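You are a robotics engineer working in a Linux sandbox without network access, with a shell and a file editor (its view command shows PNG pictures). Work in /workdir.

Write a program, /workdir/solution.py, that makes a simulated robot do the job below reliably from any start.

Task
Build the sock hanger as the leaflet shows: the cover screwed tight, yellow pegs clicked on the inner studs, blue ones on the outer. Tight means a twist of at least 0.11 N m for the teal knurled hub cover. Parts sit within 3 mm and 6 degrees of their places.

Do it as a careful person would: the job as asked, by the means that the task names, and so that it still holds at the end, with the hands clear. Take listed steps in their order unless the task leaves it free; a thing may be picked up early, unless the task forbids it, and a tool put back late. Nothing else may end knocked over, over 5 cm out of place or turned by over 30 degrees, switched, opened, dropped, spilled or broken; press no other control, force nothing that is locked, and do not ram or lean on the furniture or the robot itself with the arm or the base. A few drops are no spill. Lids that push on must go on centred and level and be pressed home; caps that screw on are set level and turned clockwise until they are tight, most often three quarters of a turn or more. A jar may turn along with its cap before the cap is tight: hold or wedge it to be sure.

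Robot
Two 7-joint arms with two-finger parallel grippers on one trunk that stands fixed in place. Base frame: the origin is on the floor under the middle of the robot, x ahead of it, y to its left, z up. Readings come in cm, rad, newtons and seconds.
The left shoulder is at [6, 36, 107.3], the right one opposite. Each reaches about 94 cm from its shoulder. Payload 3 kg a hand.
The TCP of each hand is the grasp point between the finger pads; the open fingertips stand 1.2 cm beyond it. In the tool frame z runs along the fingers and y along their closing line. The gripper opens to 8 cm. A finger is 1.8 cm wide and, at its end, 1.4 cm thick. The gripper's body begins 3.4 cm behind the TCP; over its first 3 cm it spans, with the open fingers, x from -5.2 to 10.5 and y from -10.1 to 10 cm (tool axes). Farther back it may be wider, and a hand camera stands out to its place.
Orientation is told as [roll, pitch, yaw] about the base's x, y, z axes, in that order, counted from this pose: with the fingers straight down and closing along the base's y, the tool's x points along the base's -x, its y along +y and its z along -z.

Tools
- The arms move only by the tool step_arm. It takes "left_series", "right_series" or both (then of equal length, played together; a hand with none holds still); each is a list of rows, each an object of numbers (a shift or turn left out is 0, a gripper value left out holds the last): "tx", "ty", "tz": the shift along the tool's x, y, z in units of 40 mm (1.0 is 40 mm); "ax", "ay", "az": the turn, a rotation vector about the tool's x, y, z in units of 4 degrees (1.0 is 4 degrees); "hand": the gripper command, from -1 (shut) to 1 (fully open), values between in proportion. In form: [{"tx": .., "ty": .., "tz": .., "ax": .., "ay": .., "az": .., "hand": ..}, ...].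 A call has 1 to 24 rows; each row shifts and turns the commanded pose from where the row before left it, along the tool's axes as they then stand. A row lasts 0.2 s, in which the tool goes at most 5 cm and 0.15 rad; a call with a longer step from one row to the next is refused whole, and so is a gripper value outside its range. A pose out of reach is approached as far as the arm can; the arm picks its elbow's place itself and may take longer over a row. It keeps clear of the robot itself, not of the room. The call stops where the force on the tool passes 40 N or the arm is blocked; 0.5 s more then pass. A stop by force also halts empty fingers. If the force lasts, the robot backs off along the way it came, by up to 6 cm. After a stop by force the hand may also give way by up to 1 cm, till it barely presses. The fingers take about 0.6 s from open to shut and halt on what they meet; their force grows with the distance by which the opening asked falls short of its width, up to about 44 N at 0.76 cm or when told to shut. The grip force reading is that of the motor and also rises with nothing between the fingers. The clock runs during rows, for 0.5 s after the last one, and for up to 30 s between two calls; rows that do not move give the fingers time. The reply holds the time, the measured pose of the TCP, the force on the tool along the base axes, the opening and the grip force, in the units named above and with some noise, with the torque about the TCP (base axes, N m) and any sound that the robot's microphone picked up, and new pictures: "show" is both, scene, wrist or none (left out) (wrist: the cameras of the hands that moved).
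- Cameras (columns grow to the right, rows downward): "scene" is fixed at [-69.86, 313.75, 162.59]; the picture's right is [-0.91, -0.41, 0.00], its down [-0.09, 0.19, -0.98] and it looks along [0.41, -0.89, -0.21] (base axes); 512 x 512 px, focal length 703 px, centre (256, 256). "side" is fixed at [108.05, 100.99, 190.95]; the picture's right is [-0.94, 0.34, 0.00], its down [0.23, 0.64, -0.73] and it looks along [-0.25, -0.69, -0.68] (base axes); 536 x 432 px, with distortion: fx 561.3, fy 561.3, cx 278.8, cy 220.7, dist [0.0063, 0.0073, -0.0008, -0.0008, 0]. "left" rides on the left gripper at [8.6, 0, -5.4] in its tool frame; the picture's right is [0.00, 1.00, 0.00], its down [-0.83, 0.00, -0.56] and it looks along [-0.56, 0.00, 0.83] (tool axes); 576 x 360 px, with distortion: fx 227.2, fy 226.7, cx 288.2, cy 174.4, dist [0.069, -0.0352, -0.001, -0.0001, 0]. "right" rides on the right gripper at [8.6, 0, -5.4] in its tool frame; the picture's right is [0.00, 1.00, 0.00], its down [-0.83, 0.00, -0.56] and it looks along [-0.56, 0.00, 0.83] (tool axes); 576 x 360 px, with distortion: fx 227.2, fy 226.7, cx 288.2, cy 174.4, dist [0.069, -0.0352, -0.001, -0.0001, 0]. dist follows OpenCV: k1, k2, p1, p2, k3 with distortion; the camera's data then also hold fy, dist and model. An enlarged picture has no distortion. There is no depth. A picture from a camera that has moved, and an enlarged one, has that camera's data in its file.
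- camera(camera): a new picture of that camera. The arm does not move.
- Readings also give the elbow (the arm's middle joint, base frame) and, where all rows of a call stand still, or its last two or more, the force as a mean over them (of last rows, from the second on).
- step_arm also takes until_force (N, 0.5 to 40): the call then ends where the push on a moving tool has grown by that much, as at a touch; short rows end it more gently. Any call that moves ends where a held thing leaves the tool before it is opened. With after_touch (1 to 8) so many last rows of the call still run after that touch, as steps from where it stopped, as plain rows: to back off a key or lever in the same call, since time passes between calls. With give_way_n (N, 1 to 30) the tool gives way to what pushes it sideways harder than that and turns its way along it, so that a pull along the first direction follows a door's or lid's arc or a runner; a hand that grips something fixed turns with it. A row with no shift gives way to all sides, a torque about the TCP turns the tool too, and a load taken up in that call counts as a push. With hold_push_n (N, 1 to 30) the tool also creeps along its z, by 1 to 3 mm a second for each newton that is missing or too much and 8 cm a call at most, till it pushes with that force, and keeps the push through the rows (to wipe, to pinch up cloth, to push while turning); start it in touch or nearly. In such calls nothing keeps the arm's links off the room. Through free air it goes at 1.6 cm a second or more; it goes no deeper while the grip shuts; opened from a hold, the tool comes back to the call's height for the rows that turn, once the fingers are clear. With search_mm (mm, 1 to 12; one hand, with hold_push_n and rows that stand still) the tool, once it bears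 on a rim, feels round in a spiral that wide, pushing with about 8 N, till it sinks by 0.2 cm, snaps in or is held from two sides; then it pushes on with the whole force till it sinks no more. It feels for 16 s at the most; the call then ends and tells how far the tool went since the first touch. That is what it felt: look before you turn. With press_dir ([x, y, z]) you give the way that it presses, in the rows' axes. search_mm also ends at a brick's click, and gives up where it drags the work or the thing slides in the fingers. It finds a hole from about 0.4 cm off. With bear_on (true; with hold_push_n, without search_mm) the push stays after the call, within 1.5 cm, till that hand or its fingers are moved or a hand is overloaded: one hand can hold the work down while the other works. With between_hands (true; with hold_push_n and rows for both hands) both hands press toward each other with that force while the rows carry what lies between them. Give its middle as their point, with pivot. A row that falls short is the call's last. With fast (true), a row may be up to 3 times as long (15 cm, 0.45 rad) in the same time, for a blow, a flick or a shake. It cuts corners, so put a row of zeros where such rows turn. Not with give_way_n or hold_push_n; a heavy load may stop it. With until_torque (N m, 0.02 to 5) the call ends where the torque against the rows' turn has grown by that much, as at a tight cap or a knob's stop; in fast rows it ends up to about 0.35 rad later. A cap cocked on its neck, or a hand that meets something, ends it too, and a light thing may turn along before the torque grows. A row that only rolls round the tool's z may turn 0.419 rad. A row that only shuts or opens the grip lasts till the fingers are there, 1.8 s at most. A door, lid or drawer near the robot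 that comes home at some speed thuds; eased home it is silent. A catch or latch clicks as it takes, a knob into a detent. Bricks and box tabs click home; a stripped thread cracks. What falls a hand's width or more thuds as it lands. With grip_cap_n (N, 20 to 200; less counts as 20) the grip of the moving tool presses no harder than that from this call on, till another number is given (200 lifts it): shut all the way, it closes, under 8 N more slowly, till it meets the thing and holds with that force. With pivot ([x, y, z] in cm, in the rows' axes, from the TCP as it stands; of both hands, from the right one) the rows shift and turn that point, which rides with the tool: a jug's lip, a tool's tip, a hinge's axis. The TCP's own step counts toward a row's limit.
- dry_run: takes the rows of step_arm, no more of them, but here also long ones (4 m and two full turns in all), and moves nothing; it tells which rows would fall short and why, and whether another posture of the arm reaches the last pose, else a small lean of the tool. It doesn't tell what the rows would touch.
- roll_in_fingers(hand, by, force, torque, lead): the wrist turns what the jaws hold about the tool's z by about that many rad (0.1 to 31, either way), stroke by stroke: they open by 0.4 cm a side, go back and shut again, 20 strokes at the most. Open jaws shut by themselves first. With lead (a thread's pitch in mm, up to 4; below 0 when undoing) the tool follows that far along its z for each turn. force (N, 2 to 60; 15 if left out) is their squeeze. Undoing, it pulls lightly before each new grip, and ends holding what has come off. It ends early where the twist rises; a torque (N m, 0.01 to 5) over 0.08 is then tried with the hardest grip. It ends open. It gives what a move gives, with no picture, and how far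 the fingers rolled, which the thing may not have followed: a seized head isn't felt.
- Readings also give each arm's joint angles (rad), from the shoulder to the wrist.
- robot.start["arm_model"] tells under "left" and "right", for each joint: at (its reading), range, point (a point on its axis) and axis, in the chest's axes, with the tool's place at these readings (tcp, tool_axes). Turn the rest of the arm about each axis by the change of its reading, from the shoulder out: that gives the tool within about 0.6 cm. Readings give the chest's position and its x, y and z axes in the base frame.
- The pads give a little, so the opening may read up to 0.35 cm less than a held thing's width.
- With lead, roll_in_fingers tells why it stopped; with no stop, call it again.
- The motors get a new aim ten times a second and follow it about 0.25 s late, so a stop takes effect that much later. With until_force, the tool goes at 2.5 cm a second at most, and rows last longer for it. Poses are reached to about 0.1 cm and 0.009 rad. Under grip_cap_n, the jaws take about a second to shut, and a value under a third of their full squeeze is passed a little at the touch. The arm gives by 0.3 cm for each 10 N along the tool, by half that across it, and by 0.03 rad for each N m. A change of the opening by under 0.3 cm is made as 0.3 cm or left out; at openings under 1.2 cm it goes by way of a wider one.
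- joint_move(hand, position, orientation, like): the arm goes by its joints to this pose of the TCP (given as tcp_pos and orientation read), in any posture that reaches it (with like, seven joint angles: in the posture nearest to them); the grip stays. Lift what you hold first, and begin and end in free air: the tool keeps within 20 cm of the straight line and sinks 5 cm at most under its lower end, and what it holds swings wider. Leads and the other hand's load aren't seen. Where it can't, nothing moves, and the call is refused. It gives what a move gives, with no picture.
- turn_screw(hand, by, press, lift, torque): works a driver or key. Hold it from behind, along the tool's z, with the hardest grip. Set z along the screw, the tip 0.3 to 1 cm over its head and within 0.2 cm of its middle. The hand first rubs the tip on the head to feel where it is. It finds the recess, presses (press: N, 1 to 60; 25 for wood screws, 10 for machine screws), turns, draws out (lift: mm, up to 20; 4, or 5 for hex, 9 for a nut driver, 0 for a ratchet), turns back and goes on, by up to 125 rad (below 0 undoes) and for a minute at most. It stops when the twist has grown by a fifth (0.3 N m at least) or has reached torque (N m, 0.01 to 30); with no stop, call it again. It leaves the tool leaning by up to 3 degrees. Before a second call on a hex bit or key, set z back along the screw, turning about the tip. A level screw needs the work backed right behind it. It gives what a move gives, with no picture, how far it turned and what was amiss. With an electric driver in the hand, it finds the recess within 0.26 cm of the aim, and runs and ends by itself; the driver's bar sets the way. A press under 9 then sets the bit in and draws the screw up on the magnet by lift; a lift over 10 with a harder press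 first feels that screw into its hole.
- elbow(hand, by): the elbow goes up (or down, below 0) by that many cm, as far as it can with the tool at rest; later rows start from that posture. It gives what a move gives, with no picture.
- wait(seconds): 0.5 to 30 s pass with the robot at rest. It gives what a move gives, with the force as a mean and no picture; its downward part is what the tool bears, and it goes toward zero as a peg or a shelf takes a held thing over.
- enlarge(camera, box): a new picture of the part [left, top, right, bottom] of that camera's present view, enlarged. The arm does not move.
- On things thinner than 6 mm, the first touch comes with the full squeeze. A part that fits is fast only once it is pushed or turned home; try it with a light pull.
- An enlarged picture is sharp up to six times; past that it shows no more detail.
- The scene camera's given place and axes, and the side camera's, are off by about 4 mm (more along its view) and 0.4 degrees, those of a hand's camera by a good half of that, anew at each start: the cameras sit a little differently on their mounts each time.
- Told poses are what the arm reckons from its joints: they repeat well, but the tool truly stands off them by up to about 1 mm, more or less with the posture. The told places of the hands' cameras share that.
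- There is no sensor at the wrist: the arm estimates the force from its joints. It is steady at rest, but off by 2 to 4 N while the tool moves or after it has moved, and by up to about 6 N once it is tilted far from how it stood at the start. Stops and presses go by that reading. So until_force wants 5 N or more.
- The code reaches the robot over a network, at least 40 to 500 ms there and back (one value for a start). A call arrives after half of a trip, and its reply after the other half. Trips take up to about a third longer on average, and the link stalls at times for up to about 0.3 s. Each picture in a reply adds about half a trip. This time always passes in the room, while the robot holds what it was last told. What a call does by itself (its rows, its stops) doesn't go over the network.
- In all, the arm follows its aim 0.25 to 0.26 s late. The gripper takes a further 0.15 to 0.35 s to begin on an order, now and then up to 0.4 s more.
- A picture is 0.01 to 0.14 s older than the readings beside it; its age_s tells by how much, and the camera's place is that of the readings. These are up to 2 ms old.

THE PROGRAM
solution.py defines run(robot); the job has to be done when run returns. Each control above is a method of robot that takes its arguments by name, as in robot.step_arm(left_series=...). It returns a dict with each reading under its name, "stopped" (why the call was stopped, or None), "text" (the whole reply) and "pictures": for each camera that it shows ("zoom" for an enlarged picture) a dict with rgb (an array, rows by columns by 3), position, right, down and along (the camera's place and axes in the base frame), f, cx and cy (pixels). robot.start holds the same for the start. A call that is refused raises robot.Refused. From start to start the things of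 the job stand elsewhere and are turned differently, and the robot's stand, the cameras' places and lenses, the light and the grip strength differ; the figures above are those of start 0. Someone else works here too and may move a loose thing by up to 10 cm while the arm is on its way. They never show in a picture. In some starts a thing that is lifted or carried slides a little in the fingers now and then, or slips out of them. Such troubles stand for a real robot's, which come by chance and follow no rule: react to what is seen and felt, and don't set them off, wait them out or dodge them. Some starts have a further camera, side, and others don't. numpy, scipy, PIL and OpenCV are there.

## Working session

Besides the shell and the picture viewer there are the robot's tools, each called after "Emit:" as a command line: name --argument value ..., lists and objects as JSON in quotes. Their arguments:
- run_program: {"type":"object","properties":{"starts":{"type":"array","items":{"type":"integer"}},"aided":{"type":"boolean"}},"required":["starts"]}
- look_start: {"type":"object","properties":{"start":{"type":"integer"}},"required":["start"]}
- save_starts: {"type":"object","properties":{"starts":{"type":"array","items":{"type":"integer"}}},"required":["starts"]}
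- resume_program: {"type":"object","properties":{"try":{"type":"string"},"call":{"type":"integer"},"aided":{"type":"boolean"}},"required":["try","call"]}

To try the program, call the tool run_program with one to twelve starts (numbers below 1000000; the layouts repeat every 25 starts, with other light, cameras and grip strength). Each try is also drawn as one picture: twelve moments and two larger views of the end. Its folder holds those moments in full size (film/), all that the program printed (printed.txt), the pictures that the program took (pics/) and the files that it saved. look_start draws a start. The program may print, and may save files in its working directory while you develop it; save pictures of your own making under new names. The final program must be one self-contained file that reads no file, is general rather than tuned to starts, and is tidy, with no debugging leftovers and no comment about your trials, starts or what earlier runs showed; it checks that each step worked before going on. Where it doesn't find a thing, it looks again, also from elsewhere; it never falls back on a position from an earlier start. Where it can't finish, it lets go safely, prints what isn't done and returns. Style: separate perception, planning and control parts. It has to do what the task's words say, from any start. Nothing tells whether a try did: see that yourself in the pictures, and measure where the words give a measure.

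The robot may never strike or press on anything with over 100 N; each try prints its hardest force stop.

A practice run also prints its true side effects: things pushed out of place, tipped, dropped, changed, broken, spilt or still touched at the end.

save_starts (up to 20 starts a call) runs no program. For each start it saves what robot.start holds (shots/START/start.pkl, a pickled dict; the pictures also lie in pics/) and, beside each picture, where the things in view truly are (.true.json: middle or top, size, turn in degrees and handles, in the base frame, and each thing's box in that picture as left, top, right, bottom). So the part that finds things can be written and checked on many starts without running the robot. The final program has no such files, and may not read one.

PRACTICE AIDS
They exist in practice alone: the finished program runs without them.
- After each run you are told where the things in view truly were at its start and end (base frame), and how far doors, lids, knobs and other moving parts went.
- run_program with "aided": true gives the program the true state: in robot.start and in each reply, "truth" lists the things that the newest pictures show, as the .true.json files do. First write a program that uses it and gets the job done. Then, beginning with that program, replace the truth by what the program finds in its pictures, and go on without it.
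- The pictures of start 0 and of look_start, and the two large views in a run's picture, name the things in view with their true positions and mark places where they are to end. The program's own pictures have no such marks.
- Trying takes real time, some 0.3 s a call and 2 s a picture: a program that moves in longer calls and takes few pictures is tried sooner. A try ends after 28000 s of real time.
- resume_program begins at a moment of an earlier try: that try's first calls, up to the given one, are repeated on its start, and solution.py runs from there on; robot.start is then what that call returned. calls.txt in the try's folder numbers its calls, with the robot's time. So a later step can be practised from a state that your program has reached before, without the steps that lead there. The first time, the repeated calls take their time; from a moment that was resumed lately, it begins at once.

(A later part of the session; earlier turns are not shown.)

```bash
cd /workdir && sed -n '1,/^class Scan/p' src/40_survey.py
```

```text
HUES = {"wood": (12, 34, 0.5), "yellow": (36, 62, 0.5), "teal": (168, 203, 0.25), "blue": (208, 245, 0.4)}

# Maps of the table top: rows run along x, columns along y.
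MAP_CORNER, MAP_CELL, MAP_SIZE = np.array([42.0, -62.0]), 0.2, (320, 620)
MAP_POINTS = MAP_CORNER + MAP_CELL * np.indices(MAP_SIZE).transpose(1, 2, 0)


def map_value(layer, points):
    cells = np.clip(((points[..., :2] - MAP_CORNER) / MAP_CELL).round().astype(int), 0, np.array(MAP_SIZE) - 1)
    return layer[cells[..., 0], cells[..., 1]]


def map_paint(layer, outline, value):
    cv2.fillConvexPoly(layer, ((outline - MAP_CORNER) / MAP_CELL).round().astype(np.int32)[:, ::-1], value)


def map_level(z, stride=1):
    points = MAP_POINTS[::stride, ::stride]
    return np.dstack([points, np.full(points.shape[:2], z)])


def map_peak(layer):
    return MAP_POINTS[np.unravel_index(layer.argmax(), layer.shape)]


def map_disc(diameter):
    return cv2.getStructuringElement(cv2.MORPH_ELLIPSE, (int(diameter / MAP_CELL) | 1,) * 2)


def map_blobs(mask):
    """The points of each connected patch, the largest first."""
    count, labels = cv2.connectedComponents(mask.astype(np.uint8))
    return sorted((MAP_POINTS[labels == k] for k in range(1, count)), key=len, reverse=True)


def silhouette(view, things, margin):
    """The pixels that (shape, pose) pairs cover, widened by `margin` pixels."""
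    mask = np.zeros(view.rgb.shape[:2], np.uint8)
    for shape, pose in things:
        for piece in shape.pieces:
            points = apply(pose, piece)
            points = points[view.local(points)[:, 2] > 0.5]
            if len(points) > 2:
                cv2.fillConvexPoly(mask, cv2.convexHull(view.project(points).round().astype(np.int32)), 1)
    return cv2.dilate(mask, np.ones((2 * margin + 1,) * 2, np.uint8)) > 0


def colour_layers(view):
    """Pictures of where each of the parts' colours shows, balanced on the grey of the table."""
    rgb = 255 * view.light ** (1 / GAMMA)
    pale = np.ptp(rgb, axis=2) < 0.3 * rgb.max(2)
    grey = np.median(rgb[pale & (rgb.max(2) > 35)], axis=0) if pale.mean() > 0.1 else np.full(3, 90.0)
    hue, saturation, value = cv2.split(cv2.cvtColor((rgb / grey).astype(np.float32), cv2.COLOR_RGB2HSV))
    layers = {name: (hue > low) & (hue < high) & (saturation > least) & (value > 0.15)
              for name, (low, high, least) in HUES.items()}
    layers["grey"] = (saturation < 0.13) & (value > 0.4)
    layers["white"] = np.log(np.clip((rgb / grey).min(2), 0.6, 4.0))
    layers["open"] = ~silhouette(view, view.blockers, 6)
    return {name: layer.astype(np.float32) for name, layer in layers.items()}


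def pale_layer(layers, scale):
    """Where something as narrow as an arm is lighter than its surroundings; `scale` is in pixels per cm."""
    kernel = np.ones((int(3.4 * scale) | 1,) * 2, np.uint8)
    return (cv2.morphologyEx(layers["white"], cv2.MORPH_TOPHAT, kernel) > 0.25).astype(np.float32)


def find_hook(view, hub):
    """The hub's pose, turned so that the middle line of its hook lies on teal, and the share of it that does."""
    teal = cv2.GaussianBlur(colour_layers(view)["teal"], (0, 0), 0.25 * view.scale(hub[:3, 3]))
    poses = [hub @ flat_frame(0, 0, 0, yaw) for yaw in np.radians(np.arange(0, 360, 0.1))]
    shares = view.sample(view.project([apply(pose, HOOK_POINTS) for pose in poses]), teal).mean(1)
    return poses[shares.argmax()], shares.max()


class Evidence:
    """What pictures say for and against a part of one kind at any point, the known things set apart."""

    def __init__(self, views, layers, kind, known, spot):
        self.views, self.depths = views, []
        alike = [thing for thing in known if COLOURS[thing.kind] == COLOURS[kind]]
        others = [thing for thing in known if thing not in alike and thing.kind != "board"]
        for view, layer in zip(views, layers):
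            margin = math.ceil(0.3 * view.focal[0] / np.linalg.norm(view.position - spot))
            taken = silhouette(view, placed(alike), margin)
            shown = (layer[COLOURS[kind]] > 0.5) & ~taken
            disc = cv2.getStructuringElement(cv2.MORPH_ELLIPSE, (4 * margin + 1,) * 2)
            shown = cv2.morphologyEx(shown.astype(np.uint8), cv2.MORPH_CLOSE, disc) > 0
            moot = (taken | silhouette(view, placed(others), 1)) & ~shown
            inside, outside = (cv2.distanceTransform(mask.astype(np.uint8), cv2.DIST_L2, 5)
                               for mask in (shown | moot, ~shown))
            self.depths.append((inside - outside) * (layer["open"] * ~moot))

    def at(self, points):
        """For each picture: how deep (cm) each of an (n, m) array of points lies within the part's colour."""
        return np.array([np.clip(view.sample(view.project(points), depth) * view.local(points)[..., 2] / view.focal[0],
                                 -0.5, 0.6) * view.covers(points) for view, depth in zip(self.views, self.depths)])


class Survey:
    """Pictures from above, merged into maps of the table top."""

    def __init__(self, views, table=None):
        self.views = views
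        self.layers = [colour_layers(view) for view in views]
        self.table = self.measure_table() if table is None else table
        for view, layers in zip(views, self.layers):
            layers["pale"] = pale_layer(layers, view.focal[0] / (view.position[2] - self.table))
        self.top = self.find_top()
        self.backdrop = self.find_backdrop()
        inside = np.zeros(MAP_SIZE, np.uint8)
        map_paint(inside, self.top + (-6, 0), 1)
        self.field = (inside > 0) & (self.backdrop == 0)

    def stack(self, name, z, stride=1):
        """One layer of every picture laid on the level z, and where each picture shows that level."""
        points = map_level(z, stride)
        values, seen = [], []
        for view, layers in zip(self.views, self.layers):
            pixels = view.project(points)
            values.append(view.sample(pixels, layers[name]))
            seen.append(view.sample(pixels, layers["open"]) * view.covers(points))
        return np.array(values), np.array(seen, np.float32)

    def merged(self, name, height):
        """The layer at a height over the table; pictures from straight above count most."""
        values, seen = self.stack(name, self.table + height)
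        for weight, view in zip(seen, self.views):
            slant = ((MAP_POINTS - view.position[:2]) ** 2).sum(2) / (view.position[2] - self.table) ** 2
            weight /= (1 + slant) ** 4
        return (values * seen).sum(0) / (seen.sum(0) + 1e-6)

    def share(self, name, bodies):
        """For each row of points the share that shows the colour, over all pictures that hold it."""
        shown, seen = 0.0, 1e-6
        for view, layers in zip(self.views, self.layers):
            pixels = view.project(bodies)
            weight = view.sample(pixels, layers["open"]) * view.covers(bodies)
            shown, seen = shown + (view.sample(pixels, layers[name]) * weight).sum(1), seen + weight.sum(1)
        return shown / seen

    def nearest_views(self, point, count=2):
        views = [view for view in self.views if view.covers(point, 30)]
        return sorted(views, key=lambda view: np.linalg.norm(view.position - point))[:count]

    def measure_table(self):
        """The level at which the teal parts of all pictures fall on each other."""
        def agreement(z):
            values, seen = self.stack("teal", z + 0.7, stride=2)
            shared = (values * seen).sum(0)
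            return (shared ** 2 - ((values * seen) ** 2).sum(0)).sum() / ((shared * (seen.sum(0) - 1)).sum() + 1)

        coarse = max(np.arange(62.0, 88.0), key=agreement)
        return max(coarse + np.arange(-0.8, 0.9, 0.2), key=agreement)

    def find_top(self):
        """The outline of the table top: its near edge, and as far as its grey goes to both sides."""
        grey = self.merged("grey", 0)
        ys = np.arange(-45.0, 45.0, 0.5)

        def contrast(edge):
            line = np.stack([edge[0] + edge[1] * ys, ys], 1)
            return sum(np.sign(d) * map_value(grey, line + (d, 0)).mean() for d in (-2.0, -1.0, -0.3, 0.3, 1.0, 2.0))

        x, slope = max(itertools.product(np.arange(45.0, 66.0, 0.2), np.arange(-0.12, 0.121, 0.01)), key=contrast)
        rows = (MAP_POINTS[:, 0, 0] > x + 3) & (MAP_POINTS[:, 0, 0] < x + 25)
        ys = MAP_POINTS[0, grey[rows].mean(0) > 0.6, 1]
        far = MAP_POINTS[-1, 0, 0]
        return hull_of([(x + slope * y + ahead, y) for y in (ys.min(), ys.max()) for ahead in (0, far - x)])

    def find_backdrop(self):
        """Heights of what stands along the far side, taken as a steep ramp: the white leaflet, and all beyond reach."""
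        white = cv2.morphologyEx(np.clip(self.merged("white", 0), 0, 0.45), cv2.MORPH_CLOSE, map_disc(4.0))
        beyond = np.cumsum(white[::-1] - 0.24, axis=0)[::-1]
        ys, far = MAP_POINTS[0, :, 1], MAP_POINTS[-1, 0, 0]
        mask, best = (MAP_POINTS[..., 0] > far - 3).astype(np.uint8), (0.0, None)
        for x, slope in itertools.product(np.arange(85.0, far, 0.3), np.arange(-0.5, 0.51, 0.02)):
            foot = np.stack([x + slope * ys, ys], 1)
            sums = np.cumsum(map_value(beyond, foot))
            last = (sums - np.minimum.accumulate(sums)).argmax()
            first = sums[:last + 1].argmin()
            if sums[last] - sums[first] > best[0]:
                best = (sums[last] - sums[first], foot[[first, last]])
        if best[0]:
            map_paint(mask, hull_of(np.vstack([best[1], best[1] + ((20, -8), (20, 8))])), 1)
        return np.minimum(1.5 * MAP_CELL * cv2.distanceTransform(cv2.dilate(mask, map_disc(2.0)), cv2.DIST_L2, 5), 30)

    def teal(self):
        return (self.merged("teal", 0.6) * self.field).astype(np.float32)

    def hub(self):
        """The pose of the teal disc that has a hook, or None."""
        teal = cv2.GaussianBlur(self.teal(), (0, 0), 1.0)
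        discs = cv2.filter2D(teal, -1, map_disc(2 * HUB_RADIUS) / map_disc(2 * HUB_RADIUS).sum(dtype=np.float32))
        inner = discs > 0.8 * cv2.dilate(discs, map_disc(8.0))
        centres = MAP_POINTS[::2, ::2][(inner & (discs > 0.45))[::2, ::2]]
        side = np.cross(np.gradient(HOOK_POINTS, axis=0), UP)
        side *= 1.1 / np.linalg.norm(side, axis=1, keepdims=True)
        best = (0.25, None)
        for yaw in np.radians(np.arange(0, 360, 2.0)) if len(centres) else ():
            on, left, right = (map_value(teal, centres[:, None] + apply(flat_frame(0, 0, 0, yaw), points)[:, :2])
                               for points in (HOOK_POINTS, HOOK_POINTS + side, HOOK_POINTS - side))
            score = (on - np.maximum(left, right)).mean(1) * map_value(discs, centres)
            if score.max() > best[0]:
                best = (score.max(), flat_frame(*centres[score.argmax()], self.table, yaw))
        return best[1]

    def cover(self, hub):
        """The pose that the loose cover has if it lies flat; it is taken to lie on the hub if no other teal shows."""
        teal = self.teal()
        disc = map_disc(2 * COVER_RADIUS) / map_disc(2 * COVER_RADIUS).sum(dtype=np.float32)
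        away = np.linalg.norm(MAP_POINTS - hub[:2, 3], axis=2)
        whole, beside = (cv2.filter2D(layer, -1, disc) for layer in (teal, teal * (away > HUB_RADIUS + 0.5)))
        centre = map_peak(whole + 0.5 * beside - (beside < 0.08) * (1 + 0.02 * away) - (whole < 0.6) * 2)
        pose = flat_frame(*centre, self.table, 0)
        return fit_pose(COVER, pose, self.nearest_views(pose[:3, 3]), ROUND).pose

    def bars(self, count, spared=()):
        """Up to `count` white bars of an arm's size, as arm poses; `spared` outlines are left out."""
        white = self.merged("white", 1.2)
        ridge = np.clip(cv2.morphologyEx(white, cv2.MORPH_TOPHAT, map_disc(3.4)) / 0.45, 0, 1).astype(np.float32)
        ridge *= self.field
        for outline in spared:
            map_paint(ridge, outline, 0)
        offsets = (np.indices((75, 75)).transpose(1, 2, 0) - 37) * MAP_CELL
        angles = np.radians(np.arange(0, 180, 3.0))
        scores = []
        for angle in angles:
            along, across = np.abs(offsets @ heading(angle)), np.abs(offsets @ heading(angle + math.pi / 2))
            core, flank = (along < 6.9) & (across < 0.6), (along < 6.9) & (across > 1.1) & (across < 1.7)
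            scores.append(cv2.filter2D(ridge, -1, (core / core.sum() - 0.7 * flank / flank.sum()).astype(np.float32)))
        scores, bars = np.array(scores), []
        while scores.max() > 0.45 and len(bars) < count:
            k, *cell = np.unravel_index(scores.argmax(), scores.shape)
            middle, angle = MAP_POINTS[tuple(cell)], angles[k]
            offset = MAP_POINTS - middle
            taken = (np.abs(offset @ heading(angle)) < 9) & (np.abs(offset @ heading(angle + math.pi / 2)) < 1.2)
            for j in np.flatnonzero(np.abs(wrap(angles - angle, math.pi)) < 0.35):
                scores[j][taken] = 0
            if depth_in(self.top, middle) > -1:
                bars.append(self.arm_on_bar(white, middle, angle))
        return bars

    def arm_on_bar(self, white, middle, angle):
        """The arm's pose, its hole being the darker of the bar's two ends."""
        bar, own = flat_frame(*middle, self.table, angle), frame((ARM_MIDDLE, 0, 0))
        pose = fit_pose(ARM, bar @ inverse(own), self.nearest_views(bar[:3, 3]), basis=own).pose
        poses = [pose, pose @ flat_frame(2 * ARM_MIDDLE, 0, 0, math.pi)]
        hole = [(x, y, 0) for x in (-0.2, 0, 0.2) for y in (-0.15, 0.15)]
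        return min(poses, key=lambda pose: map_value(white, apply(pose, hole)).mean())

    def board(self):
        """The pose of the wooden board that the pegs stand on, or None."""
        values, seen = self.stack("wood", self.table + BOARD_TOP)
        wood = cv2.morphologyEx(((values * seen).max(0) > 0.6).astype(np.uint8), cv2.MORPH_OPEN, map_disc(0.8))
        for points in map_blobs(cv2.morphologyEx(wood * self.field, cv2.MORPH_CLOSE, map_disc(2.4))):
            centre, size, angle = cv2.minAreaRect(points.astype(np.float32))
            if min(size) > 1.5 * BOARD_HALF[1] and max(size) < 2.6 * BOARD_HALF[0]:
                pose = flat_frame(*centre, self.table, math.radians(angle + 90 * (size[0] < size[1])))
                views = self.nearest_views(pose[:3, 3])
                pose = fit_pose(BOARD, pose, [view.tints() for view in views], stages=(0.6,) + STAGES).pose
                return fit_pose(BOARD, pose, views, stages=STAGES[1:]).pose
        return None

    def showing(self, thing):
        """The share of an arm, a peg or the cover that shows its colour at or close to its place."""
        if thing.kind == "arm":
            body = grid(np.arange(0.8, ARM_END, 1.0), (-0.2, 0.2), [0.9])
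        elif thing.kind == "cover":
            body = ring(COVER_RADIUS - 0.5, 0.2)
        else:
            body = grid((-0.45, 0.45), (-0.3, 0.3), (2.4, 3.0, 4.2, 5.0, 5.8))
        shifts = grid(np.arange(-0.6, 0.7, 0.2), np.arange(-0.6, 0.7, 0.2), [0.0])
        return self.share(COLOURS[thing.kind], shifts[:, None] + apply(thing.pose, body)).max()

    def standing_peg(self, pose):
        """The peg that stands near this pose, or None."""
        peg = max((Thing(colour, pose) for colour in STUDS), key=self.showing)
        return peg if self.showing(peg) > 0.68 else None

    def patches(self, colour, count, known):
        """Up to `count` places on the table where a peg's colour shows that the known things do not account for."""
        evidence = Evidence(self.views, self.layers, colour, known, np.append(self.views[0].position[:2], self.table))
        score = np.max([evidence.at(map_level(self.table + z, 2)).sum(0) for z in (0.7, 1.4, 2.2, 3.0, 4.4)], axis=0)
        score = cv2.GaussianBlur(np.maximum(score, 0) * self.field[::2, ::2], (0, 0), 1.0)
        points, poses = MAP_POINTS[::2, ::2], []
        while score.max() > 0.15 and len(poses) < count:
            near = np.linalg.norm(points - points[np.unravel_index(score.argmax(), score.shape)], axis=2) < PEG_TOP - 1
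            poses.append(flat_frame(*np.average(points[near], axis=0, weights=score[near]), self.table, 0))
            score[near] = 0
        return poses


class Scan:
```

```bash
cd /workdir && cat src/*.py > solution.py && python3 -m py_compile solution.py && cp -r src bak/m && grep -nE "truth|open\(|pickle|dbg" solution.py | grep -v "hand.open\|def open"; python3 -m pyflakes solution.py 2>&1 | head; md5sum solution.py
```

```text
python3.13: No module named pyflakes
c594eaeafc04a0d986f6674cfef1dbce  solution.py
```

Emit:
run_program --starts '[512,513,514,515,516,517,518,519,520,521,522,523]'

```text
start 512: the program ran to its end; ended at 1348 s after 710 calls; force stops 1, the hardest at 40 N; side effects: none; picture: runs/032_start512/film.png
truly, at the start (base frame, cm): teal hanger hub middle [73.0, 4.2, 75.3], turned -79.0 degrees; white hanger arm middle [57.3, 30.8, 75.1], turned -83.0 degrees; white hanger arm middle [64.4, 22.1, 75.1], turned -104.0 degrees; white hanger arm middle [71.1, 29.8, 75.1], turned -86.0 degrees; white hanger arm middle [77.0, 29.5, 75.1], turned -86.0 degrees; white hanger arm middle [80.8, 22.2, 75.1], turned -87.0 degrees; white hanger arm middle [87.8, 31.4, 75.1], turned -68.0 degrees; teal knurled hub cover middle [62.5, -22.8, 75.0], turned -86.0 degrees; yellow hanger peg middle [71.6, -10.1, 78.0], turned -86.0 degrees; yellow hanger peg middle [78.2, -24.7, 78.0], turned -86.0 degrees; yellow hanger peg middle [72.3, -20.1, 78.0], turned -86.0 degrees; yellow hanger peg middle [77.5, -14.7, 78.0], turned -86.0 degrees; yellow hanger peg middle [83.0, -14.3, 78.0], turned -86.0 degrees; yellow hanger peg middle [83.3, -19.3, 78.0], turned -86.0 degrees; blue hanger peg middle [72.0, -15.1, 78.0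], turned -86.0 degrees; blue hanger peg middle [72.7, -25.1, 78.0], turned -86.0 degrees
truly, at the end (base frame, cm): teal hanger hub middle [71.6, 10.2, 75.3], turned -88.0 degrees; white hanger arm middle [59.1, 14.3, 75.1], turned 152.0 degrees; white hanger arm middle [67.4, 1.1, 75.1], turned -87.0 degrees; white hanger arm middle [59.4, 5.3, 75.1], turned -148.0 degrees; white hanger arm middle [75.0, 5.9, 75.1], turned -27.0 degrees; white hanger arm middle [74.7, 14.8, 75.1], turned 32.0 degrees; white hanger arm middle [66.6, 19.0, 75.1], turned 92.0 degrees; teal knurled hub cover middle [67.0, 10.0, 76.4], turned -32.0 degrees; yellow hanger peg middle [67.4, 1.3, 78.6], turned -88.0 degrees; yellow hanger peg middle [59.3, 14.2, 78.6], turned -28.0 degrees; yellow hanger peg middle [74.9, 6.0, 78.6], turned -28.0 degrees; yellow hanger peg middle [59.6, 5.4, 78.6], turned -149.0 degrees; yellow hanger peg middle [74.6, 14.7, 78.6], turned -148.0 degrees; yellow hanger peg middle [66.7, 18.8, 78.6], turned -88.0 degrees; blue hanger peg middle [79.5, 17.8, 78.6], turned 31.0 degrees; blue hanger peg middle [54.7, 2.3, 78.6], turned -148.0 degrees
Looking the table over again: the arm part is not where it was.
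Looking the table over again: the cover part is not where it was.
The sock hanger is built.

start 513: the program ran to its end; ended at 980 s after 500 calls; force stops 0; side effects: none; picture: runs/032_start513/film.png
truly, at the start (base frame, cm): teal hanger hub middle [76.0, -3.2, 75.3], turned -119.0 degrees; white hanger arm middle [59.4, 24.7, 75.1], turned -111.0 degrees; white hanger arm middle [65.5, 15.2, 75.1], turned -84.0 degrees; white hanger arm middle [71.3, 28.4, 75.1], turned -89.0 degrees; white hanger arm middle [77.4, 16.5, 75.1], turned -88.0 degrees; white hanger arm middle [91.7, 30.4, 75.1], turned -101.0 degrees; white hanger arm middle [84.1, 30.3, 75.1], turned -120.0 degrees; teal knurled hub cover middle [58.1, -19.2, 75.0], turned -90.0 degrees; yellow hanger peg middle [72.3, -20.6, 78.0], turned -96.0 degrees; yellow hanger peg middle [76.3, -36.0, 78.0], turned -96.0 degrees; yellow hanger peg middle [71.3, -30.5, 78.0], turned -96.0 degrees; yellow hanger peg middle [77.2, -26.1, 78.0], turned -96.0 degrees; yellow hanger peg middle [82.7, -26.6, 78.0], turned -96.0 degrees; yellow hanger peg middle [82.2, -31.6, 78.0], turned -96.0 degrees; blue hanger peg middle [71.8, -25.5, 78.0], turned -96.0 degrees; blue hanger peg middle [70.8, -35.5, 78.0], turned -96.0 degrees
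truly, at the end (base frame, cm): teal hanger hub middle [63.3, 5.0, 75.3], turned 49.0 degrees; white hanger arm middle [63.8, 10.5, 75.1], turned 109.0 degrees; white hanger arm middle [72.7, 8.8, 75.1], turned 49.0 degrees; white hanger arm middle [57.9, 3.7, 75.1], turned 168.0 degrees; white hanger arm middle [75.6, 0.3, 75.1], turned -11.0 degrees; white hanger arm middle [60.8, -4.9, 75.1], turned -131.0 degrees; white hanger arm middle [69.8, -6.5, 75.1], turned -70.0 degrees; teal knurled hub cover middle [66.8, 2.0, 76.4], turned -176.0 degrees; yellow hanger peg middle [72.5, 8.7, 78.6], turned 50.0 degrees; yellow hanger peg middle [69.8, -6.3, 78.6], turned 110.0 degrees; yellow hanger peg middle [58.1, 3.7, 78.6], turned -12.0 degrees; yellow hanger peg middle [61.0, -4.7, 78.6], turned 49.0 degrees; yellow hanger peg middle [75.5, 0.3, 78.6], turned -11.0 degrees; yellow hanger peg middle [63.9, 10.3, 78.6], turned 110.0 degrees; blue hanger peg middle [52.4, 4.8, 78.6], turned -11.0 degrees; blue hanger peg middle [81.1, -0.8, 78.6], turned -11.0 degrees
Looking the table over again: the arm part is not in the jaws.
The sock hanger is built.

start 514: the program ran to its end; ended at 946 s after 572 calls; force stops 0; side effects: none; picture: runs/032_start514/film.png
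truly, at the start (base frame, cm): teal hanger hub middle [69.7, 1.5, 75.3], turned -81.0 degrees; white hanger arm middle [60.8, 23.0, 75.1], turned -105.0 degrees; white hanger arm middle [65.8, 19.6, 75.1], turned -92.0 degrees; white hanger arm middle [70.7, 32.0, 75.1], turned -95.0 degrees; white hanger arm middle [75.3, 22.3, 75.1], turned -98.0 degrees; white hanger arm middle [80.1, 19.5, 75.1], turned -90.0 degrees; white hanger arm middle [85.3, 21.5, 75.1], turned -73.0 degrees; teal knurled hub cover middle [61.1, -27.1, 75.0], turned -115.0 degrees; yellow hanger peg middle [72.6, -20.7, 78.0], turned -71.0 degrees; yellow hanger peg middle [82.7, -33.1, 78.0], turned -71.0 degrees; yellow hanger peg middle [75.8, -30.1, 78.0], turned -71.0 degrees; yellow hanger peg middle [79.4, -23.6, 78.0], turned -71.0 degrees; yellow hanger peg middle [84.6, -21.8, 78.0], turned -71.0 degrees; yellow hanger peg middle [86.2, -26.5, 78.0], turned -71.0 degrees; blue hanger peg middle [74.2, -25.4, 78.0], turned -71.0 degrees; blue hanger peg middle [77.5, -34.8, 78.0], turned -71.0 degrees
truly, at the end (base frame, cm): teal hanger hub middle [64.8, 6.0, 75.3], turned 28.0 degrees; white hanger arm middle [59.3, 6.6, 75.1], turned 149.0 degrees; white hanger arm middle [74.9, 6.1, 75.1], turned 28.0 degrees; white hanger arm middle [66.7, -7.0, 75.1], turned -91.0 degrees; white hanger arm middle [74.5, -2.9, 75.1], turned -33.0 degrees; white hanger arm middle [67.4, 10.9, 75.1], turned 87.0 degrees; white hanger arm middle [59.1, -2.4, 75.1], turned -151.0 degrees; teal knurled hub cover middle [67.0, 1.9, 76.4], turned 144.0 degrees; yellow hanger peg middle [67.4, 10.7, 78.6], turned 87.0 degrees; yellow hanger peg middle [59.5, 6.5, 78.6], turned 149.0 degrees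; yellow hanger peg middle [74.8, 6.0, 78.6], turned 27.0 degrees; yellow hanger peg middle [66.7, -6.8, 78.6], turned 89.0 degrees; yellow hanger peg middle [59.2, -2.3, 78.6], turned 30.0 degrees; yellow hanger peg middle [74.3, -2.8, 78.6], turned 149.0 degrees; blue hanger peg middle [67.7, 16.5, 78.6], turned 87.0 degrees; blue hanger peg middle [54.6, 9.6, 78.6], turned 149.0 degrees
The sock hanger is built.

start 515: the program ran to its end; ended at 1215 s after 586 calls; force stops 0; side effects: none; picture: runs/032_start515/film.png
truly, at the start (base frame, cm): teal hanger hub middle [77.3, 4.7, 75.3], turned -125.0 degrees; white hanger arm middle [56.1, 26.3, 75.1], turned -79.0 degrees; white hanger arm middle [64.0, 22.6, 75.1], turned -92.0 degrees; white hanger arm middle [71.0, 32.4, 75.1], turned -99.0 degrees; white hanger arm middle [76.7, 30.6, 75.1], turned -87.0 degrees; white hanger arm middle [90.9, 19.5, 75.1], turned -89.0 degrees; white hanger arm middle [83.6, 27.5, 75.1], turned -115.0 degrees; teal knurled hub cover middle [65.5, -13.9, 75.0], turned -113.0 degrees; yellow hanger peg middle [74.1, -24.2, 78.0], turned -102.0 degrees; yellow hanger peg middle [76.2, -40.0, 78.0], turned -102.0 degrees; yellow hanger peg middle [71.9, -34.0, 78.0], turned -102.0 degrees; yellow hanger peg middle [78.4, -30.2, 78.0], turned -102.0 degrees; yellow hanger peg middle [83.7, -31.4, 78.0], turned -102.0 degrees; yellow hanger peg middle [82.7, -36.3, 78.0], turned -102.0 degrees; blue hanger peg middle [73.0, -29.1, 78.0], turned -102.0 degrees; blue hanger peg middle [70.9, -38.9, 78.0], turned -102.0 degrees
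truly, at the end (base frame, cm): teal hanger hub middle [66.9, 3.1, 75.3], turned 152.0 degrees; white hanger arm middle [68.8, 16.2, 75.1], turned 92.0 degrees; white hanger arm middle [61.1, 11.4, 75.1], turned 152.0 degrees; white hanger arm middle [69.4, -1.8, 75.1], turned -88.0 degrees; white hanger arm middle [61.4, 2.5, 75.1], turned -148.0 degrees; white hanger arm middle [77.0, 2.9, 75.1], turned -28.0 degrees; white hanger arm middle [76.7, 11.9, 75.1], turned 32.0 degrees; teal knurled hub cover middle [69.1, 7.1, 76.4], turned -106.0 degrees; yellow hanger peg middle [61.3, 11.3, 78.6], turned 152.0 degrees; yellow hanger peg middle [76.6, 11.8, 78.6], turned -147.0 degrees; yellow hanger peg middle [69.4, -1.6, 78.6], turned -88.0 degrees; yellow hanger peg middle [68.8, 16.0, 78.6], turned 91.0 degrees; yellow hanger peg middle [76.8, 3.0, 78.6], turned -28.0 degrees; yellow hanger peg middle [61.6, 2.6, 78.6], turned -148.0 degrees; blue hanger peg middle [81.5, 14.9, 78.6], turned 32.0 degrees; blue hanger peg middle [81.9, 0.2, 78.6], turned -28.0 degrees
The sock hanger is built.

start 516: the program ran to its end; ended at 1142 s after 651 calls; force stops 0; side effects: none; picture: runs/032_start516/film.png
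truly, at the start (base frame, cm): teal hanger hub middle [75.5, -3.4, 75.3], turned -101.0 degrees; white hanger arm middle [58.8, 16.8, 75.1], turned -61.0 degrees; white hanger arm middle [65.2, 33.5, 75.1], turned -75.0 degrees; white hanger arm middle [70.4, 31.1, 75.1], turned -89.0 degrees; white hanger arm middle [75.3, 33.1, 75.1], turned -76.0 degrees; white hanger arm middle [90.0, 22.1, 75.1], turned -78.0 degrees; white hanger arm middle [81.8, 22.1, 75.1], turned -98.0 degrees; teal knurled hub cover middle [60.3, -20.3, 75.0], turned -61.0 degrees; yellow hanger peg middle [74.5, -24.9, 78.0], turned -103.0 degrees; yellow hanger peg middle [76.5, -40.7, 78.0], turned -103.0 degrees; yellow hanger peg middle [72.3, -34.6, 78.0], turned -103.0 degrees; yellow hanger peg middle [78.7, -31.0, 78.0], turned -103.0 degrees; yellow hanger peg middle [84.1, -32.2, 78.0], turned -103.0 degrees; yellow hanger peg middle [83.0, -37.1, 78.0], turned -103.0 degrees; blue hanger peg middle [73.4, -29.8, 78.0], turned -103.0 degrees; blue hanger peg middle [71.2, -39.5, 78.0], turned -103.0 degrees
truly, at the end (base frame, cm): teal hanger hub middle [64.8, -2.3, 75.3], turned 153.0 degrees; white hanger arm middle [74.4, 6.8, 75.1], turned 33.0 degrees; white hanger arm middle [59.4, -3.1, 75.1], turned -146.0 degrees; white hanger arm middle [58.9, 5.8, 75.1], turned 154.0 degrees; white hanger arm middle [67.5, -7.2, 75.1], turned -86.0 degrees; white hanger arm middle [75.0, -2.1, 75.1], turned -26.0 degrees; white hanger arm middle [66.3, 10.8, 75.1], turned 94.0 degrees; teal knurled hub cover middle [66.9, 1.8, 76.4], turned -33.0 degrees; yellow hanger peg middle [59.0, 5.7, 78.6], turned 153.0 degrees; yellow hanger peg middle [74.2, 6.7, 78.6], turned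 -146.0 degrees; yellow hanger peg middle [59.6, -3.0, 78.6], turned -146.0 degrees; yellow hanger peg middle [67.5, -7.0, 78.6], turned 94.0 degrees; yellow hanger peg middle [74.8, -2.1, 78.6], turned 154.0 degrees; yellow hanger peg middle [66.3, 10.6, 78.6], turned -87.0 degrees; blue hanger peg middle [65.9, 16.4, 78.6], turned -86.0 degrees; blue hanger peg middle [80.1, -4.5, 78.6], turned -25.0 degrees
Looking the table over again: the arm part is not where it was.
Looking the table over again: no arm part is to be seen.
The sock hanger is built.

start 517: the program ran to its end; ended at 1273 s after 708 calls; force stops 0; side effects: none; picture: runs/032_start517/film.png
truly, at the start (base frame, cm): teal hanger hub middle [75.6, -1.5, 75.3], turned -79.0 degrees; white hanger arm middle [57.8, 31.4, 75.1], turned -88.0 degrees; white hanger arm middle [64.2, 28.9, 75.1], turned -79.0 degrees; white hanger arm middle [70.0, 26.9, 75.1], turned -77.0 degrees; white hanger arm middle [77.1, 29.9, 75.1], turned -95.0 degrees; white hanger arm middle [89.3, 25.1, 75.1], turned -85.0 degrees; white hanger arm middle [81.7, 27.4, 75.1], turned -92.0 degrees; teal knurled hub cover middle [57.7, -24.4, 75.0], turned -90.0 degrees; yellow hanger peg middle [74.3, -13.6, 78.0], turned -100.0 degrees; yellow hanger peg middle [77.2, -29.3, 78.0], turned -100.0 degrees; yellow hanger peg middle [72.6, -23.5, 78.0], turned -100.0 degrees; yellow hanger peg middle [78.9, -19.4, 78.0], turned -100.0 degrees; yellow hanger peg middle [84.3, -20.4, 78.0], turned -100.0 degrees; yellow hanger peg middle [83.5, -25.3, 78.0], turned -100.0 degrees; blue hanger peg middle [73.5, -18.5, 78.0], turned -100.0 degrees; blue hanger peg middle [71.8, -28.4, 78.0],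 turned -100.0 degrees
truly, at the end (base frame, cm): teal hanger hub middle [70.4, 11.0, 75.3], turned -29.0 degrees; white hanger arm middle [60.5, 2.2, 75.1], turned -148.0 degrees; white hanger arm middle [68.4, -2.0, 75.1], turned -89.0 degrees; white hanger arm middle [76.1, 2.7, 75.1], turned -28.0 degrees; white hanger arm middle [75.8, 11.7, 75.1], turned 32.0 degrees; white hanger arm middle [60.3, 11.3, 75.1], turned 151.0 degrees; white hanger arm middle [67.9, 16.0, 75.1], turned 92.0 degrees; teal knurled hub cover middle [68.2, 7.0, 76.4], turned 99.0 degrees; yellow hanger peg middle [75.9, 2.8, 78.6], turned -28.0 degrees; yellow hanger peg middle [60.7, 2.3, 78.6], turned 32.0 degrees; yellow hanger peg middle [75.7, 11.6, 78.6], turned 33.0 degrees; yellow hanger peg middle [68.4, -1.8, 78.6], turned -89.0 degrees; yellow hanger peg middle [67.9, 15.8, 78.6], turned 92.0 degrees; yellow hanger peg middle [60.4, 11.2, 78.6], turned -29.0 degrees; blue hanger peg middle [81.0, 0.1, 78.6], turned -28.0 degrees; blue hanger peg middle [67.8, 21.6, 78.6], turned 92.0 degrees
Looking the table over again: the arm part is not in the jaws.
Looking the table over again: the arm part is not in the jaws.
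The sock hanger is built.

start 518: the program ran to its end; ended at 1370 s after 759 calls; force stops 0; side effects: none; picture: runs/032_start518/film.png
truly, at the start (base frame, cm): teal hanger hub middle [81.4, -0.3, 75.3], turned -89.0 degrees; white hanger arm middle [55.0, 22.5, 75.1], turned -87.0 degrees; white hanger arm middle [60.9, 29.3, 75.1], turned -95.0 degrees; white hanger arm middle [71.8, 17.9, 75.1], turned -94.0 degrees; white hanger arm middle [72.7, 33.5, 75.1], turned -86.0 degrees; white hanger arm middle [80.4, 26.8, 75.1], turned -96.0 degrees; white hanger arm middle [87.0, 33.7, 75.1], turned -74.0 degrees; teal knurled hub cover middle [60.9, -16.6, 75.0], turned -83.0 degrees; yellow hanger peg middle [74.1, -11.4, 78.0], turned -104.0 degrees; yellow hanger peg middle [75.9, -27.3, 78.0], turned -104.0 degrees; yellow hanger peg middle [71.7, -21.1, 78.0], turned -104.0 degrees; yellow hanger peg middle [78.3, -17.5, 78.0], turned -104.0 degrees; yellow hanger peg middle [83.6, -18.8, 78.0], turned -104.0 degrees; yellow hanger peg middle [82.4, -23.7, 78.0], turned -104.0 degrees; blue hanger peg middle [72.9, -16.2, 78.0], turned -104.0 degrees; blue hanger peg middle [70.6, -26.0, 78.0], turned -104.0 degrees
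truly, at the end (base frame, cm): teal hanger hub middle [60.3, 8.8, 75.3], turned 91.0 degrees; white hanger arm middle [72.6, 13.6, 75.1], turned 32.0 degrees; white hanger arm middle [57.0, 13.2, 75.1], turned 151.0 degrees; white hanger arm middle [64.6, 18.0, 75.1], turned 92.0 degrees; white hanger arm middle [72.8, 4.7, 75.1], turned -28.0 degrees; white hanger arm middle [57.3, 4.2, 75.1], turned -147.0 degrees; white hanger arm middle [65.2, -0.1, 75.1], turned -88.0 degrees; teal knurled hub cover middle [64.9, 8.9, 76.4], turned -145.0 degrees; yellow hanger peg middle [64.6, 17.8, 78.6], turned 91.0 degrees; yellow hanger peg middle [72.6, 4.8, 78.6], turned 152.0 degrees; yellow hanger peg middle [57.2, 13.1, 78.6], turned 151.0 degrees; yellow hanger peg middle [65.2, 0.1, 78.6], turned 92.0 degrees; yellow hanger peg middle [57.4, 4.3, 78.6], turned -148.0 degrees; yellow hanger peg middle [72.4, 13.5, 78.6], turned -149.0 degrees; blue hanger peg middle [52.1, 15.9, 78.6], turned 151.0 degrees; blue hanger peg middle [64.5, 23.5, 78.6], turned 92.0 degrees
Looking the table over again: the arm part is not where it was.
The sock hanger is built.

start 519: the program ran to its end; ended at 1145 s after 637 calls; force stops 0; side effects: none; picture: runs/032_start519/film.png
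truly, at the start (base frame, cm): teal hanger hub middle [77.4, -6.5, 75.3], turned -67.0 degrees; white hanger arm middle [59.1, 17.9, 75.1], turned -71.0 degrees; white hanger arm middle [64.8, 27.0, 75.1], turned -85.0 degrees; white hanger arm middle [69.6, 22.3, 75.1], turned -91.0 degrees; white hanger arm middle [75.7, 25.3, 75.1], turned -78.0 degrees; white hanger arm middle [81.4, 28.8, 75.1], turned -86.0 degrees; white hanger arm middle [86.5, 26.7, 75.1], turned -91.0 degrees; teal knurled hub cover middle [64.5, -33.2, 75.0], turned -76.0 degrees; yellow hanger peg middle [73.7, -25.4, 78.0], turned -90.0 degrees; yellow hanger peg middle [79.2, -40.5, 78.0], turned -90.0 degrees; yellow hanger peg middle [73.7, -35.4, 78.0], turned -90.0 degrees; yellow hanger peg middle [79.2, -30.5, 78.0], turned -90.0 degrees; yellow hanger peg middle [84.7, -30.5, 78.0], turned -90.0 degrees; yellow hanger peg middle [84.7, -35.5, 78.0], turned -90.0 degrees; blue hanger peg middle [73.7, -30.4, 78.0], turned -90.0 degrees; blue hanger peg middle [73.7, -40.4, 78.0], turned -90.0 degrees
truly, at the end (base frame, cm): teal hanger hub middle [71.5, 1.8, 75.3], turned -92.0 degrees; white hanger arm middle [59.0, -2.3, 75.1], turned -152.0 degrees; white hanger arm middle [66.6, -7.0, 75.1], turned -92.0 degrees; white hanger arm middle [59.3, 6.8, 75.1], turned 149.0 degrees; white hanger arm middle [74.5, -2.8, 75.1], turned -32.0 degrees; white hanger arm middle [67.3, 11.0, 75.1], turned 87.0 degrees; white hanger arm middle [74.9, 6.2, 75.1], turned 28.0 degrees; teal knurled hub cover middle [66.9, 2.0, 76.4], turned 40.0 degrees; yellow hanger peg middle [67.3, 10.8, 78.6], turned -92.0 degrees; yellow hanger peg middle [66.6, -6.8, 78.6], turned -91.0 degrees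; yellow hanger peg middle [74.7, 6.1, 78.6], turned -152.0 degrees; yellow hanger peg middle [59.1, -2.2, 78.6], turned -152.0 degrees; yellow hanger peg middle [59.4, 6.7, 78.6], turned -32.0 degrees; yellow hanger peg middle [74.3, -2.7, 78.6], turned -32.0 degrees; blue hanger peg middle [54.0, -4.9, 78.6], turned 28.0 degrees; blue hanger peg middle [79.3, -5.7, 78.6], turned -33.0 degrees
Looking the table over again: the arm part is not in the jaws.
The sock hanger is built.

start 520: the program ran to its end; ended at 1487 s after 716 calls; force stops 0; side effects: none; picture: runs/032_start520/film.png
truly, at the start (base frame, cm): teal hanger hub middle [74.2, 6.4, 75.3], turned -94.0 degrees; white hanger arm middle [59.6, 16.2, 75.1], turned -85.0 degrees; white hanger arm middle [63.3, 33.4, 75.1], turned -92.0 degrees; white hanger arm middle [69.0, 25.9, 75.1], turned -113.0 degrees; white hanger arm middle [76.6, 22.8, 75.1], turned -93.0 degrees; white hanger arm middle [82.4, 29.3, 75.1], turned -90.0 degrees; white hanger arm middle [91.1, 26.9, 75.1], turned -64.0 degrees; teal knurled hub cover middle [59.6, -28.4, 75.0], turned -105.0 degrees; yellow hanger peg middle [73.7, -13.2, 78.0], turned -99.0 degrees; yellow hanger peg middle [76.9, -28.9, 78.0], turned -99.0 degrees; yellow hanger peg middle [72.2, -23.1, 78.0], turned -99.0 degrees; yellow hanger peg middle [78.4, -19.0, 78.0], turned -99.0 degrees; yellow hanger peg middle [83.8, -19.8, 78.0], turned -99.0 degrees; yellow hanger peg middle [83.1, -24.8, 78.0], turned -99.0 degrees; blue hanger peg middle [72.9, -18.1, 78.0], turned -99.0 degrees; blue hanger peg middle [71.4, -28.0, 78.0], turned -99.0 degrees
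truly, at the end (base frame, cm): teal hanger hub middle [69.4, 11.0, 75.3], turned -28.0 degrees; white hanger arm middle [75.1, 2.7, 75.1], turned -28.0 degrees; white hanger arm middle [66.9, 15.9, 75.1], turned 92.0 degrees; white hanger arm middle [67.5, -2.1, 75.1], turned -88.0 degrees; white hanger arm middle [74.8, 11.7, 75.1], turned 31.0 degrees; white hanger arm middle [59.5, 2.1, 75.1], turned -148.0 degrees; white hanger arm middle [59.3, 11.2, 75.1], turned 152.0 degrees; teal knurled hub cover middle [67.2, 7.0, 76.4], turned 90.0 degrees; yellow hanger peg middle [74.9, 2.8, 78.6], turned -29.0 degrees; yellow hanger peg middle [59.7, 2.3, 78.6], turned 33.0 degrees; yellow hanger peg middle [74.7, 11.6, 78.6], turned 31.0 degrees; yellow hanger peg middle [59.4, 11.1, 78.6], turned -27.0 degrees; yellow hanger peg middle [66.9, 15.8, 78.6], turned -88.0 degrees; yellow hanger peg middle [67.5, -1.9, 78.6], turned -88.0 degrees; blue hanger peg middle [79.6, 14.6, 78.6], turned 32.0 degrees; blue hanger peg middle [66.7, 21.5, 78.6], turned 91.0 degrees
The sock hanger is built.

start 521: the program ran to its end; ended at 1015 s after 614 calls; force stops 0; side effects: none; picture: runs/032_start521/film.png
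truly, at the start (base frame, cm): teal hanger hub middle [69.7, 5.2, 75.3], turned -71.0 degrees; white hanger arm middle [60.8, 24.1, 75.1], turned -99.0 degrees; white hanger arm middle [65.6, 26.2, 75.1], turned -89.0 degrees; white hanger arm middle [69.1, 30.3, 75.1], turned -91.0 degrees; white hanger arm middle [75.3, 23.3, 75.1], turned -100.0 degrees; white hanger arm middle [82.3, 25.9, 75.1], turned -89.0 degrees; white hanger arm middle [87.3, 30.6, 75.1], turned -102.0 degrees; teal knurled hub cover middle [63.3, -19.6, 75.0], turned -104.0 degrees; yellow hanger peg middle [74.5, -12.5, 78.0], turned -89.0 degrees; yellow hanger peg middle [80.3, -27.4, 78.0], turned -89.0 degrees; yellow hanger peg middle [74.7, -22.5, 78.0], turned -89.0 degrees; yellow hanger peg middle [80.1, -17.4, 78.0], turned -89.0 degrees; yellow hanger peg middle [85.6, -17.3, 78.0], turned -89.0 degrees; yellow hanger peg middle [85.7, -22.3, 78.0], turned -89.0 degrees; blue hanger peg middle [74.6, -17.5, 78.0], turned -89.0 degrees; blue hanger peg middle [74.8, -27.5, 78.0], turned -89.0 degrees
truly, at the end (base frame, cm): teal hanger hub middle [62.3, 7.8, 75.3], turned 91.0 degrees; white hanger arm middle [74.6, 12.7, 75.1], turned 31.0 degrees; white hanger arm middle [59.2, 3.3, 75.1], turned -149.0 degrees; white hanger arm middle [59.0, 12.3, 75.1], turned 151.0 degrees; white hanger arm middle [66.7, 16.9, 75.1], turned 91.0 degrees; white hanger arm middle [74.8, 3.6, 75.1], turned -29.0 degrees; white hanger arm middle [67.1, -1.0, 75.1], turned -89.0 degrees; teal knurled hub cover middle [66.9, 7.9, 76.4], turned 165.0 degrees; yellow hanger peg middle [66.7, 16.7, 78.6], turned 91.0 degrees; yellow hanger peg middle [74.6, 3.7, 78.6], turned 151.0 degrees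; yellow hanger peg middle [59.2, 12.2, 78.6], turned 151.0 degrees; yellow hanger peg middle [67.1, -0.8, 78.6], turned 91.0 degrees; yellow hanger peg middle [59.3, 3.4, 78.6], turned 31.0 degrees; yellow hanger peg middle [74.4, 12.6, 78.6], turned 30.0 degrees; blue hanger peg middle [79.4, 15.5, 78.6], turned 31.0 degrees; blue hanger peg middle [66.6, 22.5, 78.6], turned 91.0 degrees
Looking the table over again: the arm part is not in the jaws.
Looking the table over again: the cover part is not in the jaws.
The sock hanger is built.

start 522: the program ran to its end; ended at 1280 s after 641 calls; force stops 0; side effects: none; picture: runs/032_start522/film.png
truly, at the start (base frame, cm): teal hanger hub middle [75.9, 6.6, 75.3], turned -79.0 degrees; white hanger arm middle [58.5, 29.7, 75.1], turned -98.0 degrees; white hanger arm middle [65.7, 32.1, 75.1], turned -93.0 degrees; white hanger arm middle [71.4, 27.7, 75.1], turned -89.0 degrees; white hanger arm middle [76.9, 23.9, 75.1], turned -91.0 degrees; white hanger arm middle [81.6, 31.8, 75.1], turned -97.0 degrees; white hanger arm middle [87.0, 29.7, 75.1], turned -96.0 degrees; teal knurled hub cover middle [60.1, -22.8, 75.0], turned -124.0 degrees; yellow hanger peg middle [72.4, -11.3, 78.0], turned -89.0 degrees; yellow hanger peg middle [78.2, -26.2, 78.0], turned -89.0 degrees; yellow hanger peg middle [72.6, -21.3, 78.0], turned -89.0 degrees; yellow hanger peg middle [78.0, -16.2, 78.0], turned -89.0 degrees; yellow hanger peg middle [83.5, -16.1, 78.0], turned -89.0 degrees; yellow hanger peg middle [83.6, -21.1, 78.0], turned -89.0 degrees; blue hanger peg middle [72.5, -16.3, 78.0], turned -89.0 degrees; blue hanger peg middle [72.7, -26.3, 78.0], turned -89.0 degrees
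truly, at the end (base frame, cm): teal hanger hub middle [64.6, 13.0, 75.3], turned 30.0 degrees; white hanger arm middle [59.2, 13.5, 75.1], turned 150.0 degrees; white hanger arm middle [66.9, 17.9, 75.1], turned 90.0 degrees; white hanger arm middle [74.7, 4.5, 75.1], turned -30.0 degrees; white hanger arm middle [74.7, 13.5, 75.1], turned 30.0 degrees; white hanger arm middle [66.8, 0.0, 75.1], turned -91.0 degrees; white hanger arm middle [59.1, 4.5, 75.1], turned -150.0 degrees; teal knurled hub cover middle [66.9, 9.0, 76.4], turned 140.0 degrees; yellow hanger peg middle [74.5, 13.4, 78.6], turned 30.0 degrees; yellow hanger peg middle [66.8, 0.2, 78.6], turned 90.0 degrees; yellow hanger peg middle [66.9, 17.8, 78.6], turned 90.0 degrees; yellow hanger peg middle [59.2, 4.6, 78.6], turned 30.0 degrees; yellow hanger peg middle [59.3, 13.4, 78.6], turned -29.0 degrees; yellow hanger peg middle [74.5, 4.6, 78.6], turned -31.0 degrees; blue hanger peg middle [54.3, 16.3, 78.6], turned -30.0 degrees; blue hanger peg middle [79.5, 1.7, 78.6], turned -30.0 degrees
The sock hanger is built.

start 523: the program ran to its end; ended at 1019 s after 592 calls; force stops 0; side effects: none; picture: runs/032_start523/film.png
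truly, at the start (base frame, cm): teal hanger hub middle [82.8, 0.5, 75.3], turned -87.0 degrees; white hanger arm middle [56.6, 27.4, 75.1], turned -84.0 degrees; white hanger arm middle [63.1, 25.0, 75.1], turned -80.0 degrees; white hanger arm middle [69.1, 23.8, 75.1], turned -104.0 degrees; white hanger arm middle [76.4, 31.1, 75.1], turned -101.0 degrees; white hanger arm middle [89.0, 22.1, 75.1], turned -95.0 degrees; white hanger arm middle [83.3, 25.2, 75.1], turned -96.0 degrees; teal knurled hub cover middle [62.7, -24.3, 75.0], turned -64.0 degrees; yellow hanger peg middle [72.6, -12.3, 78.0], turned -84.0 degrees; yellow hanger peg middle [79.7, -26.6, 78.0], turned -84.0 degrees; yellow hanger peg middle [73.7, -22.2, 78.0], turned -84.0 degrees; yellow hanger peg middle [78.6, -16.6, 78.0], turned -84.0 degrees; yellow hanger peg middle [84.1, -16.0, 78.0], turned -84.0 degrees; yellow hanger peg middle [84.6, -21.0, 78.0], turned -84.0 degrees; blue hanger peg middle [73.1, -17.2, 78.0], turned -84.0 degrees; blue hanger peg middle [74.2, -27.2, 78.0], turned -84.0 degrees
truly, at the end (base frame, cm): teal hanger hub middle [70.7, 11.8, 75.3], turned -34.0 degrees; white hanger arm middle [76.2, 11.9, 75.1], turned 26.0 degrees; white hanger arm middle [67.5, -1.0, 75.1], turned -93.0 degrees; white hanger arm middle [75.5, 2.9, 75.1], turned -33.0 degrees; white hanger arm middle [68.7, 17.0, 75.1], turned 86.0 degrees; white hanger arm middle [60.7, 13.1, 75.1], turned 145.0 degrees; white hanger arm middle [60.0, 4.1, 75.1], turned -154.0 degrees; teal knurled hub cover middle [68.1, 8.0, 76.4], turned 143.0 degrees; yellow hanger peg middle [75.4, 3.1, 78.6], turned -33.0 degrees; yellow hanger peg middle [76.0, 11.8, 78.6], turned 27.0 degrees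; yellow hanger peg middle [67.5, -0.8, 78.6], turned 87.0 degrees; yellow hanger peg middle [60.1, 4.2, 78.6], turned 27.0 degrees; yellow hanger peg middle [68.7, 16.8, 78.6], turned 86.0 degrees; yellow hanger peg middle [60.9, 13.0, 78.6], turned 146.0 degrees; blue hanger peg middle [80.2, -0.1, 78.6], turned 147.0 degrees; blue hanger peg middle [56.1, 16.3, 78.6], turned 145.0 degrees
The sock hanger is built.
```

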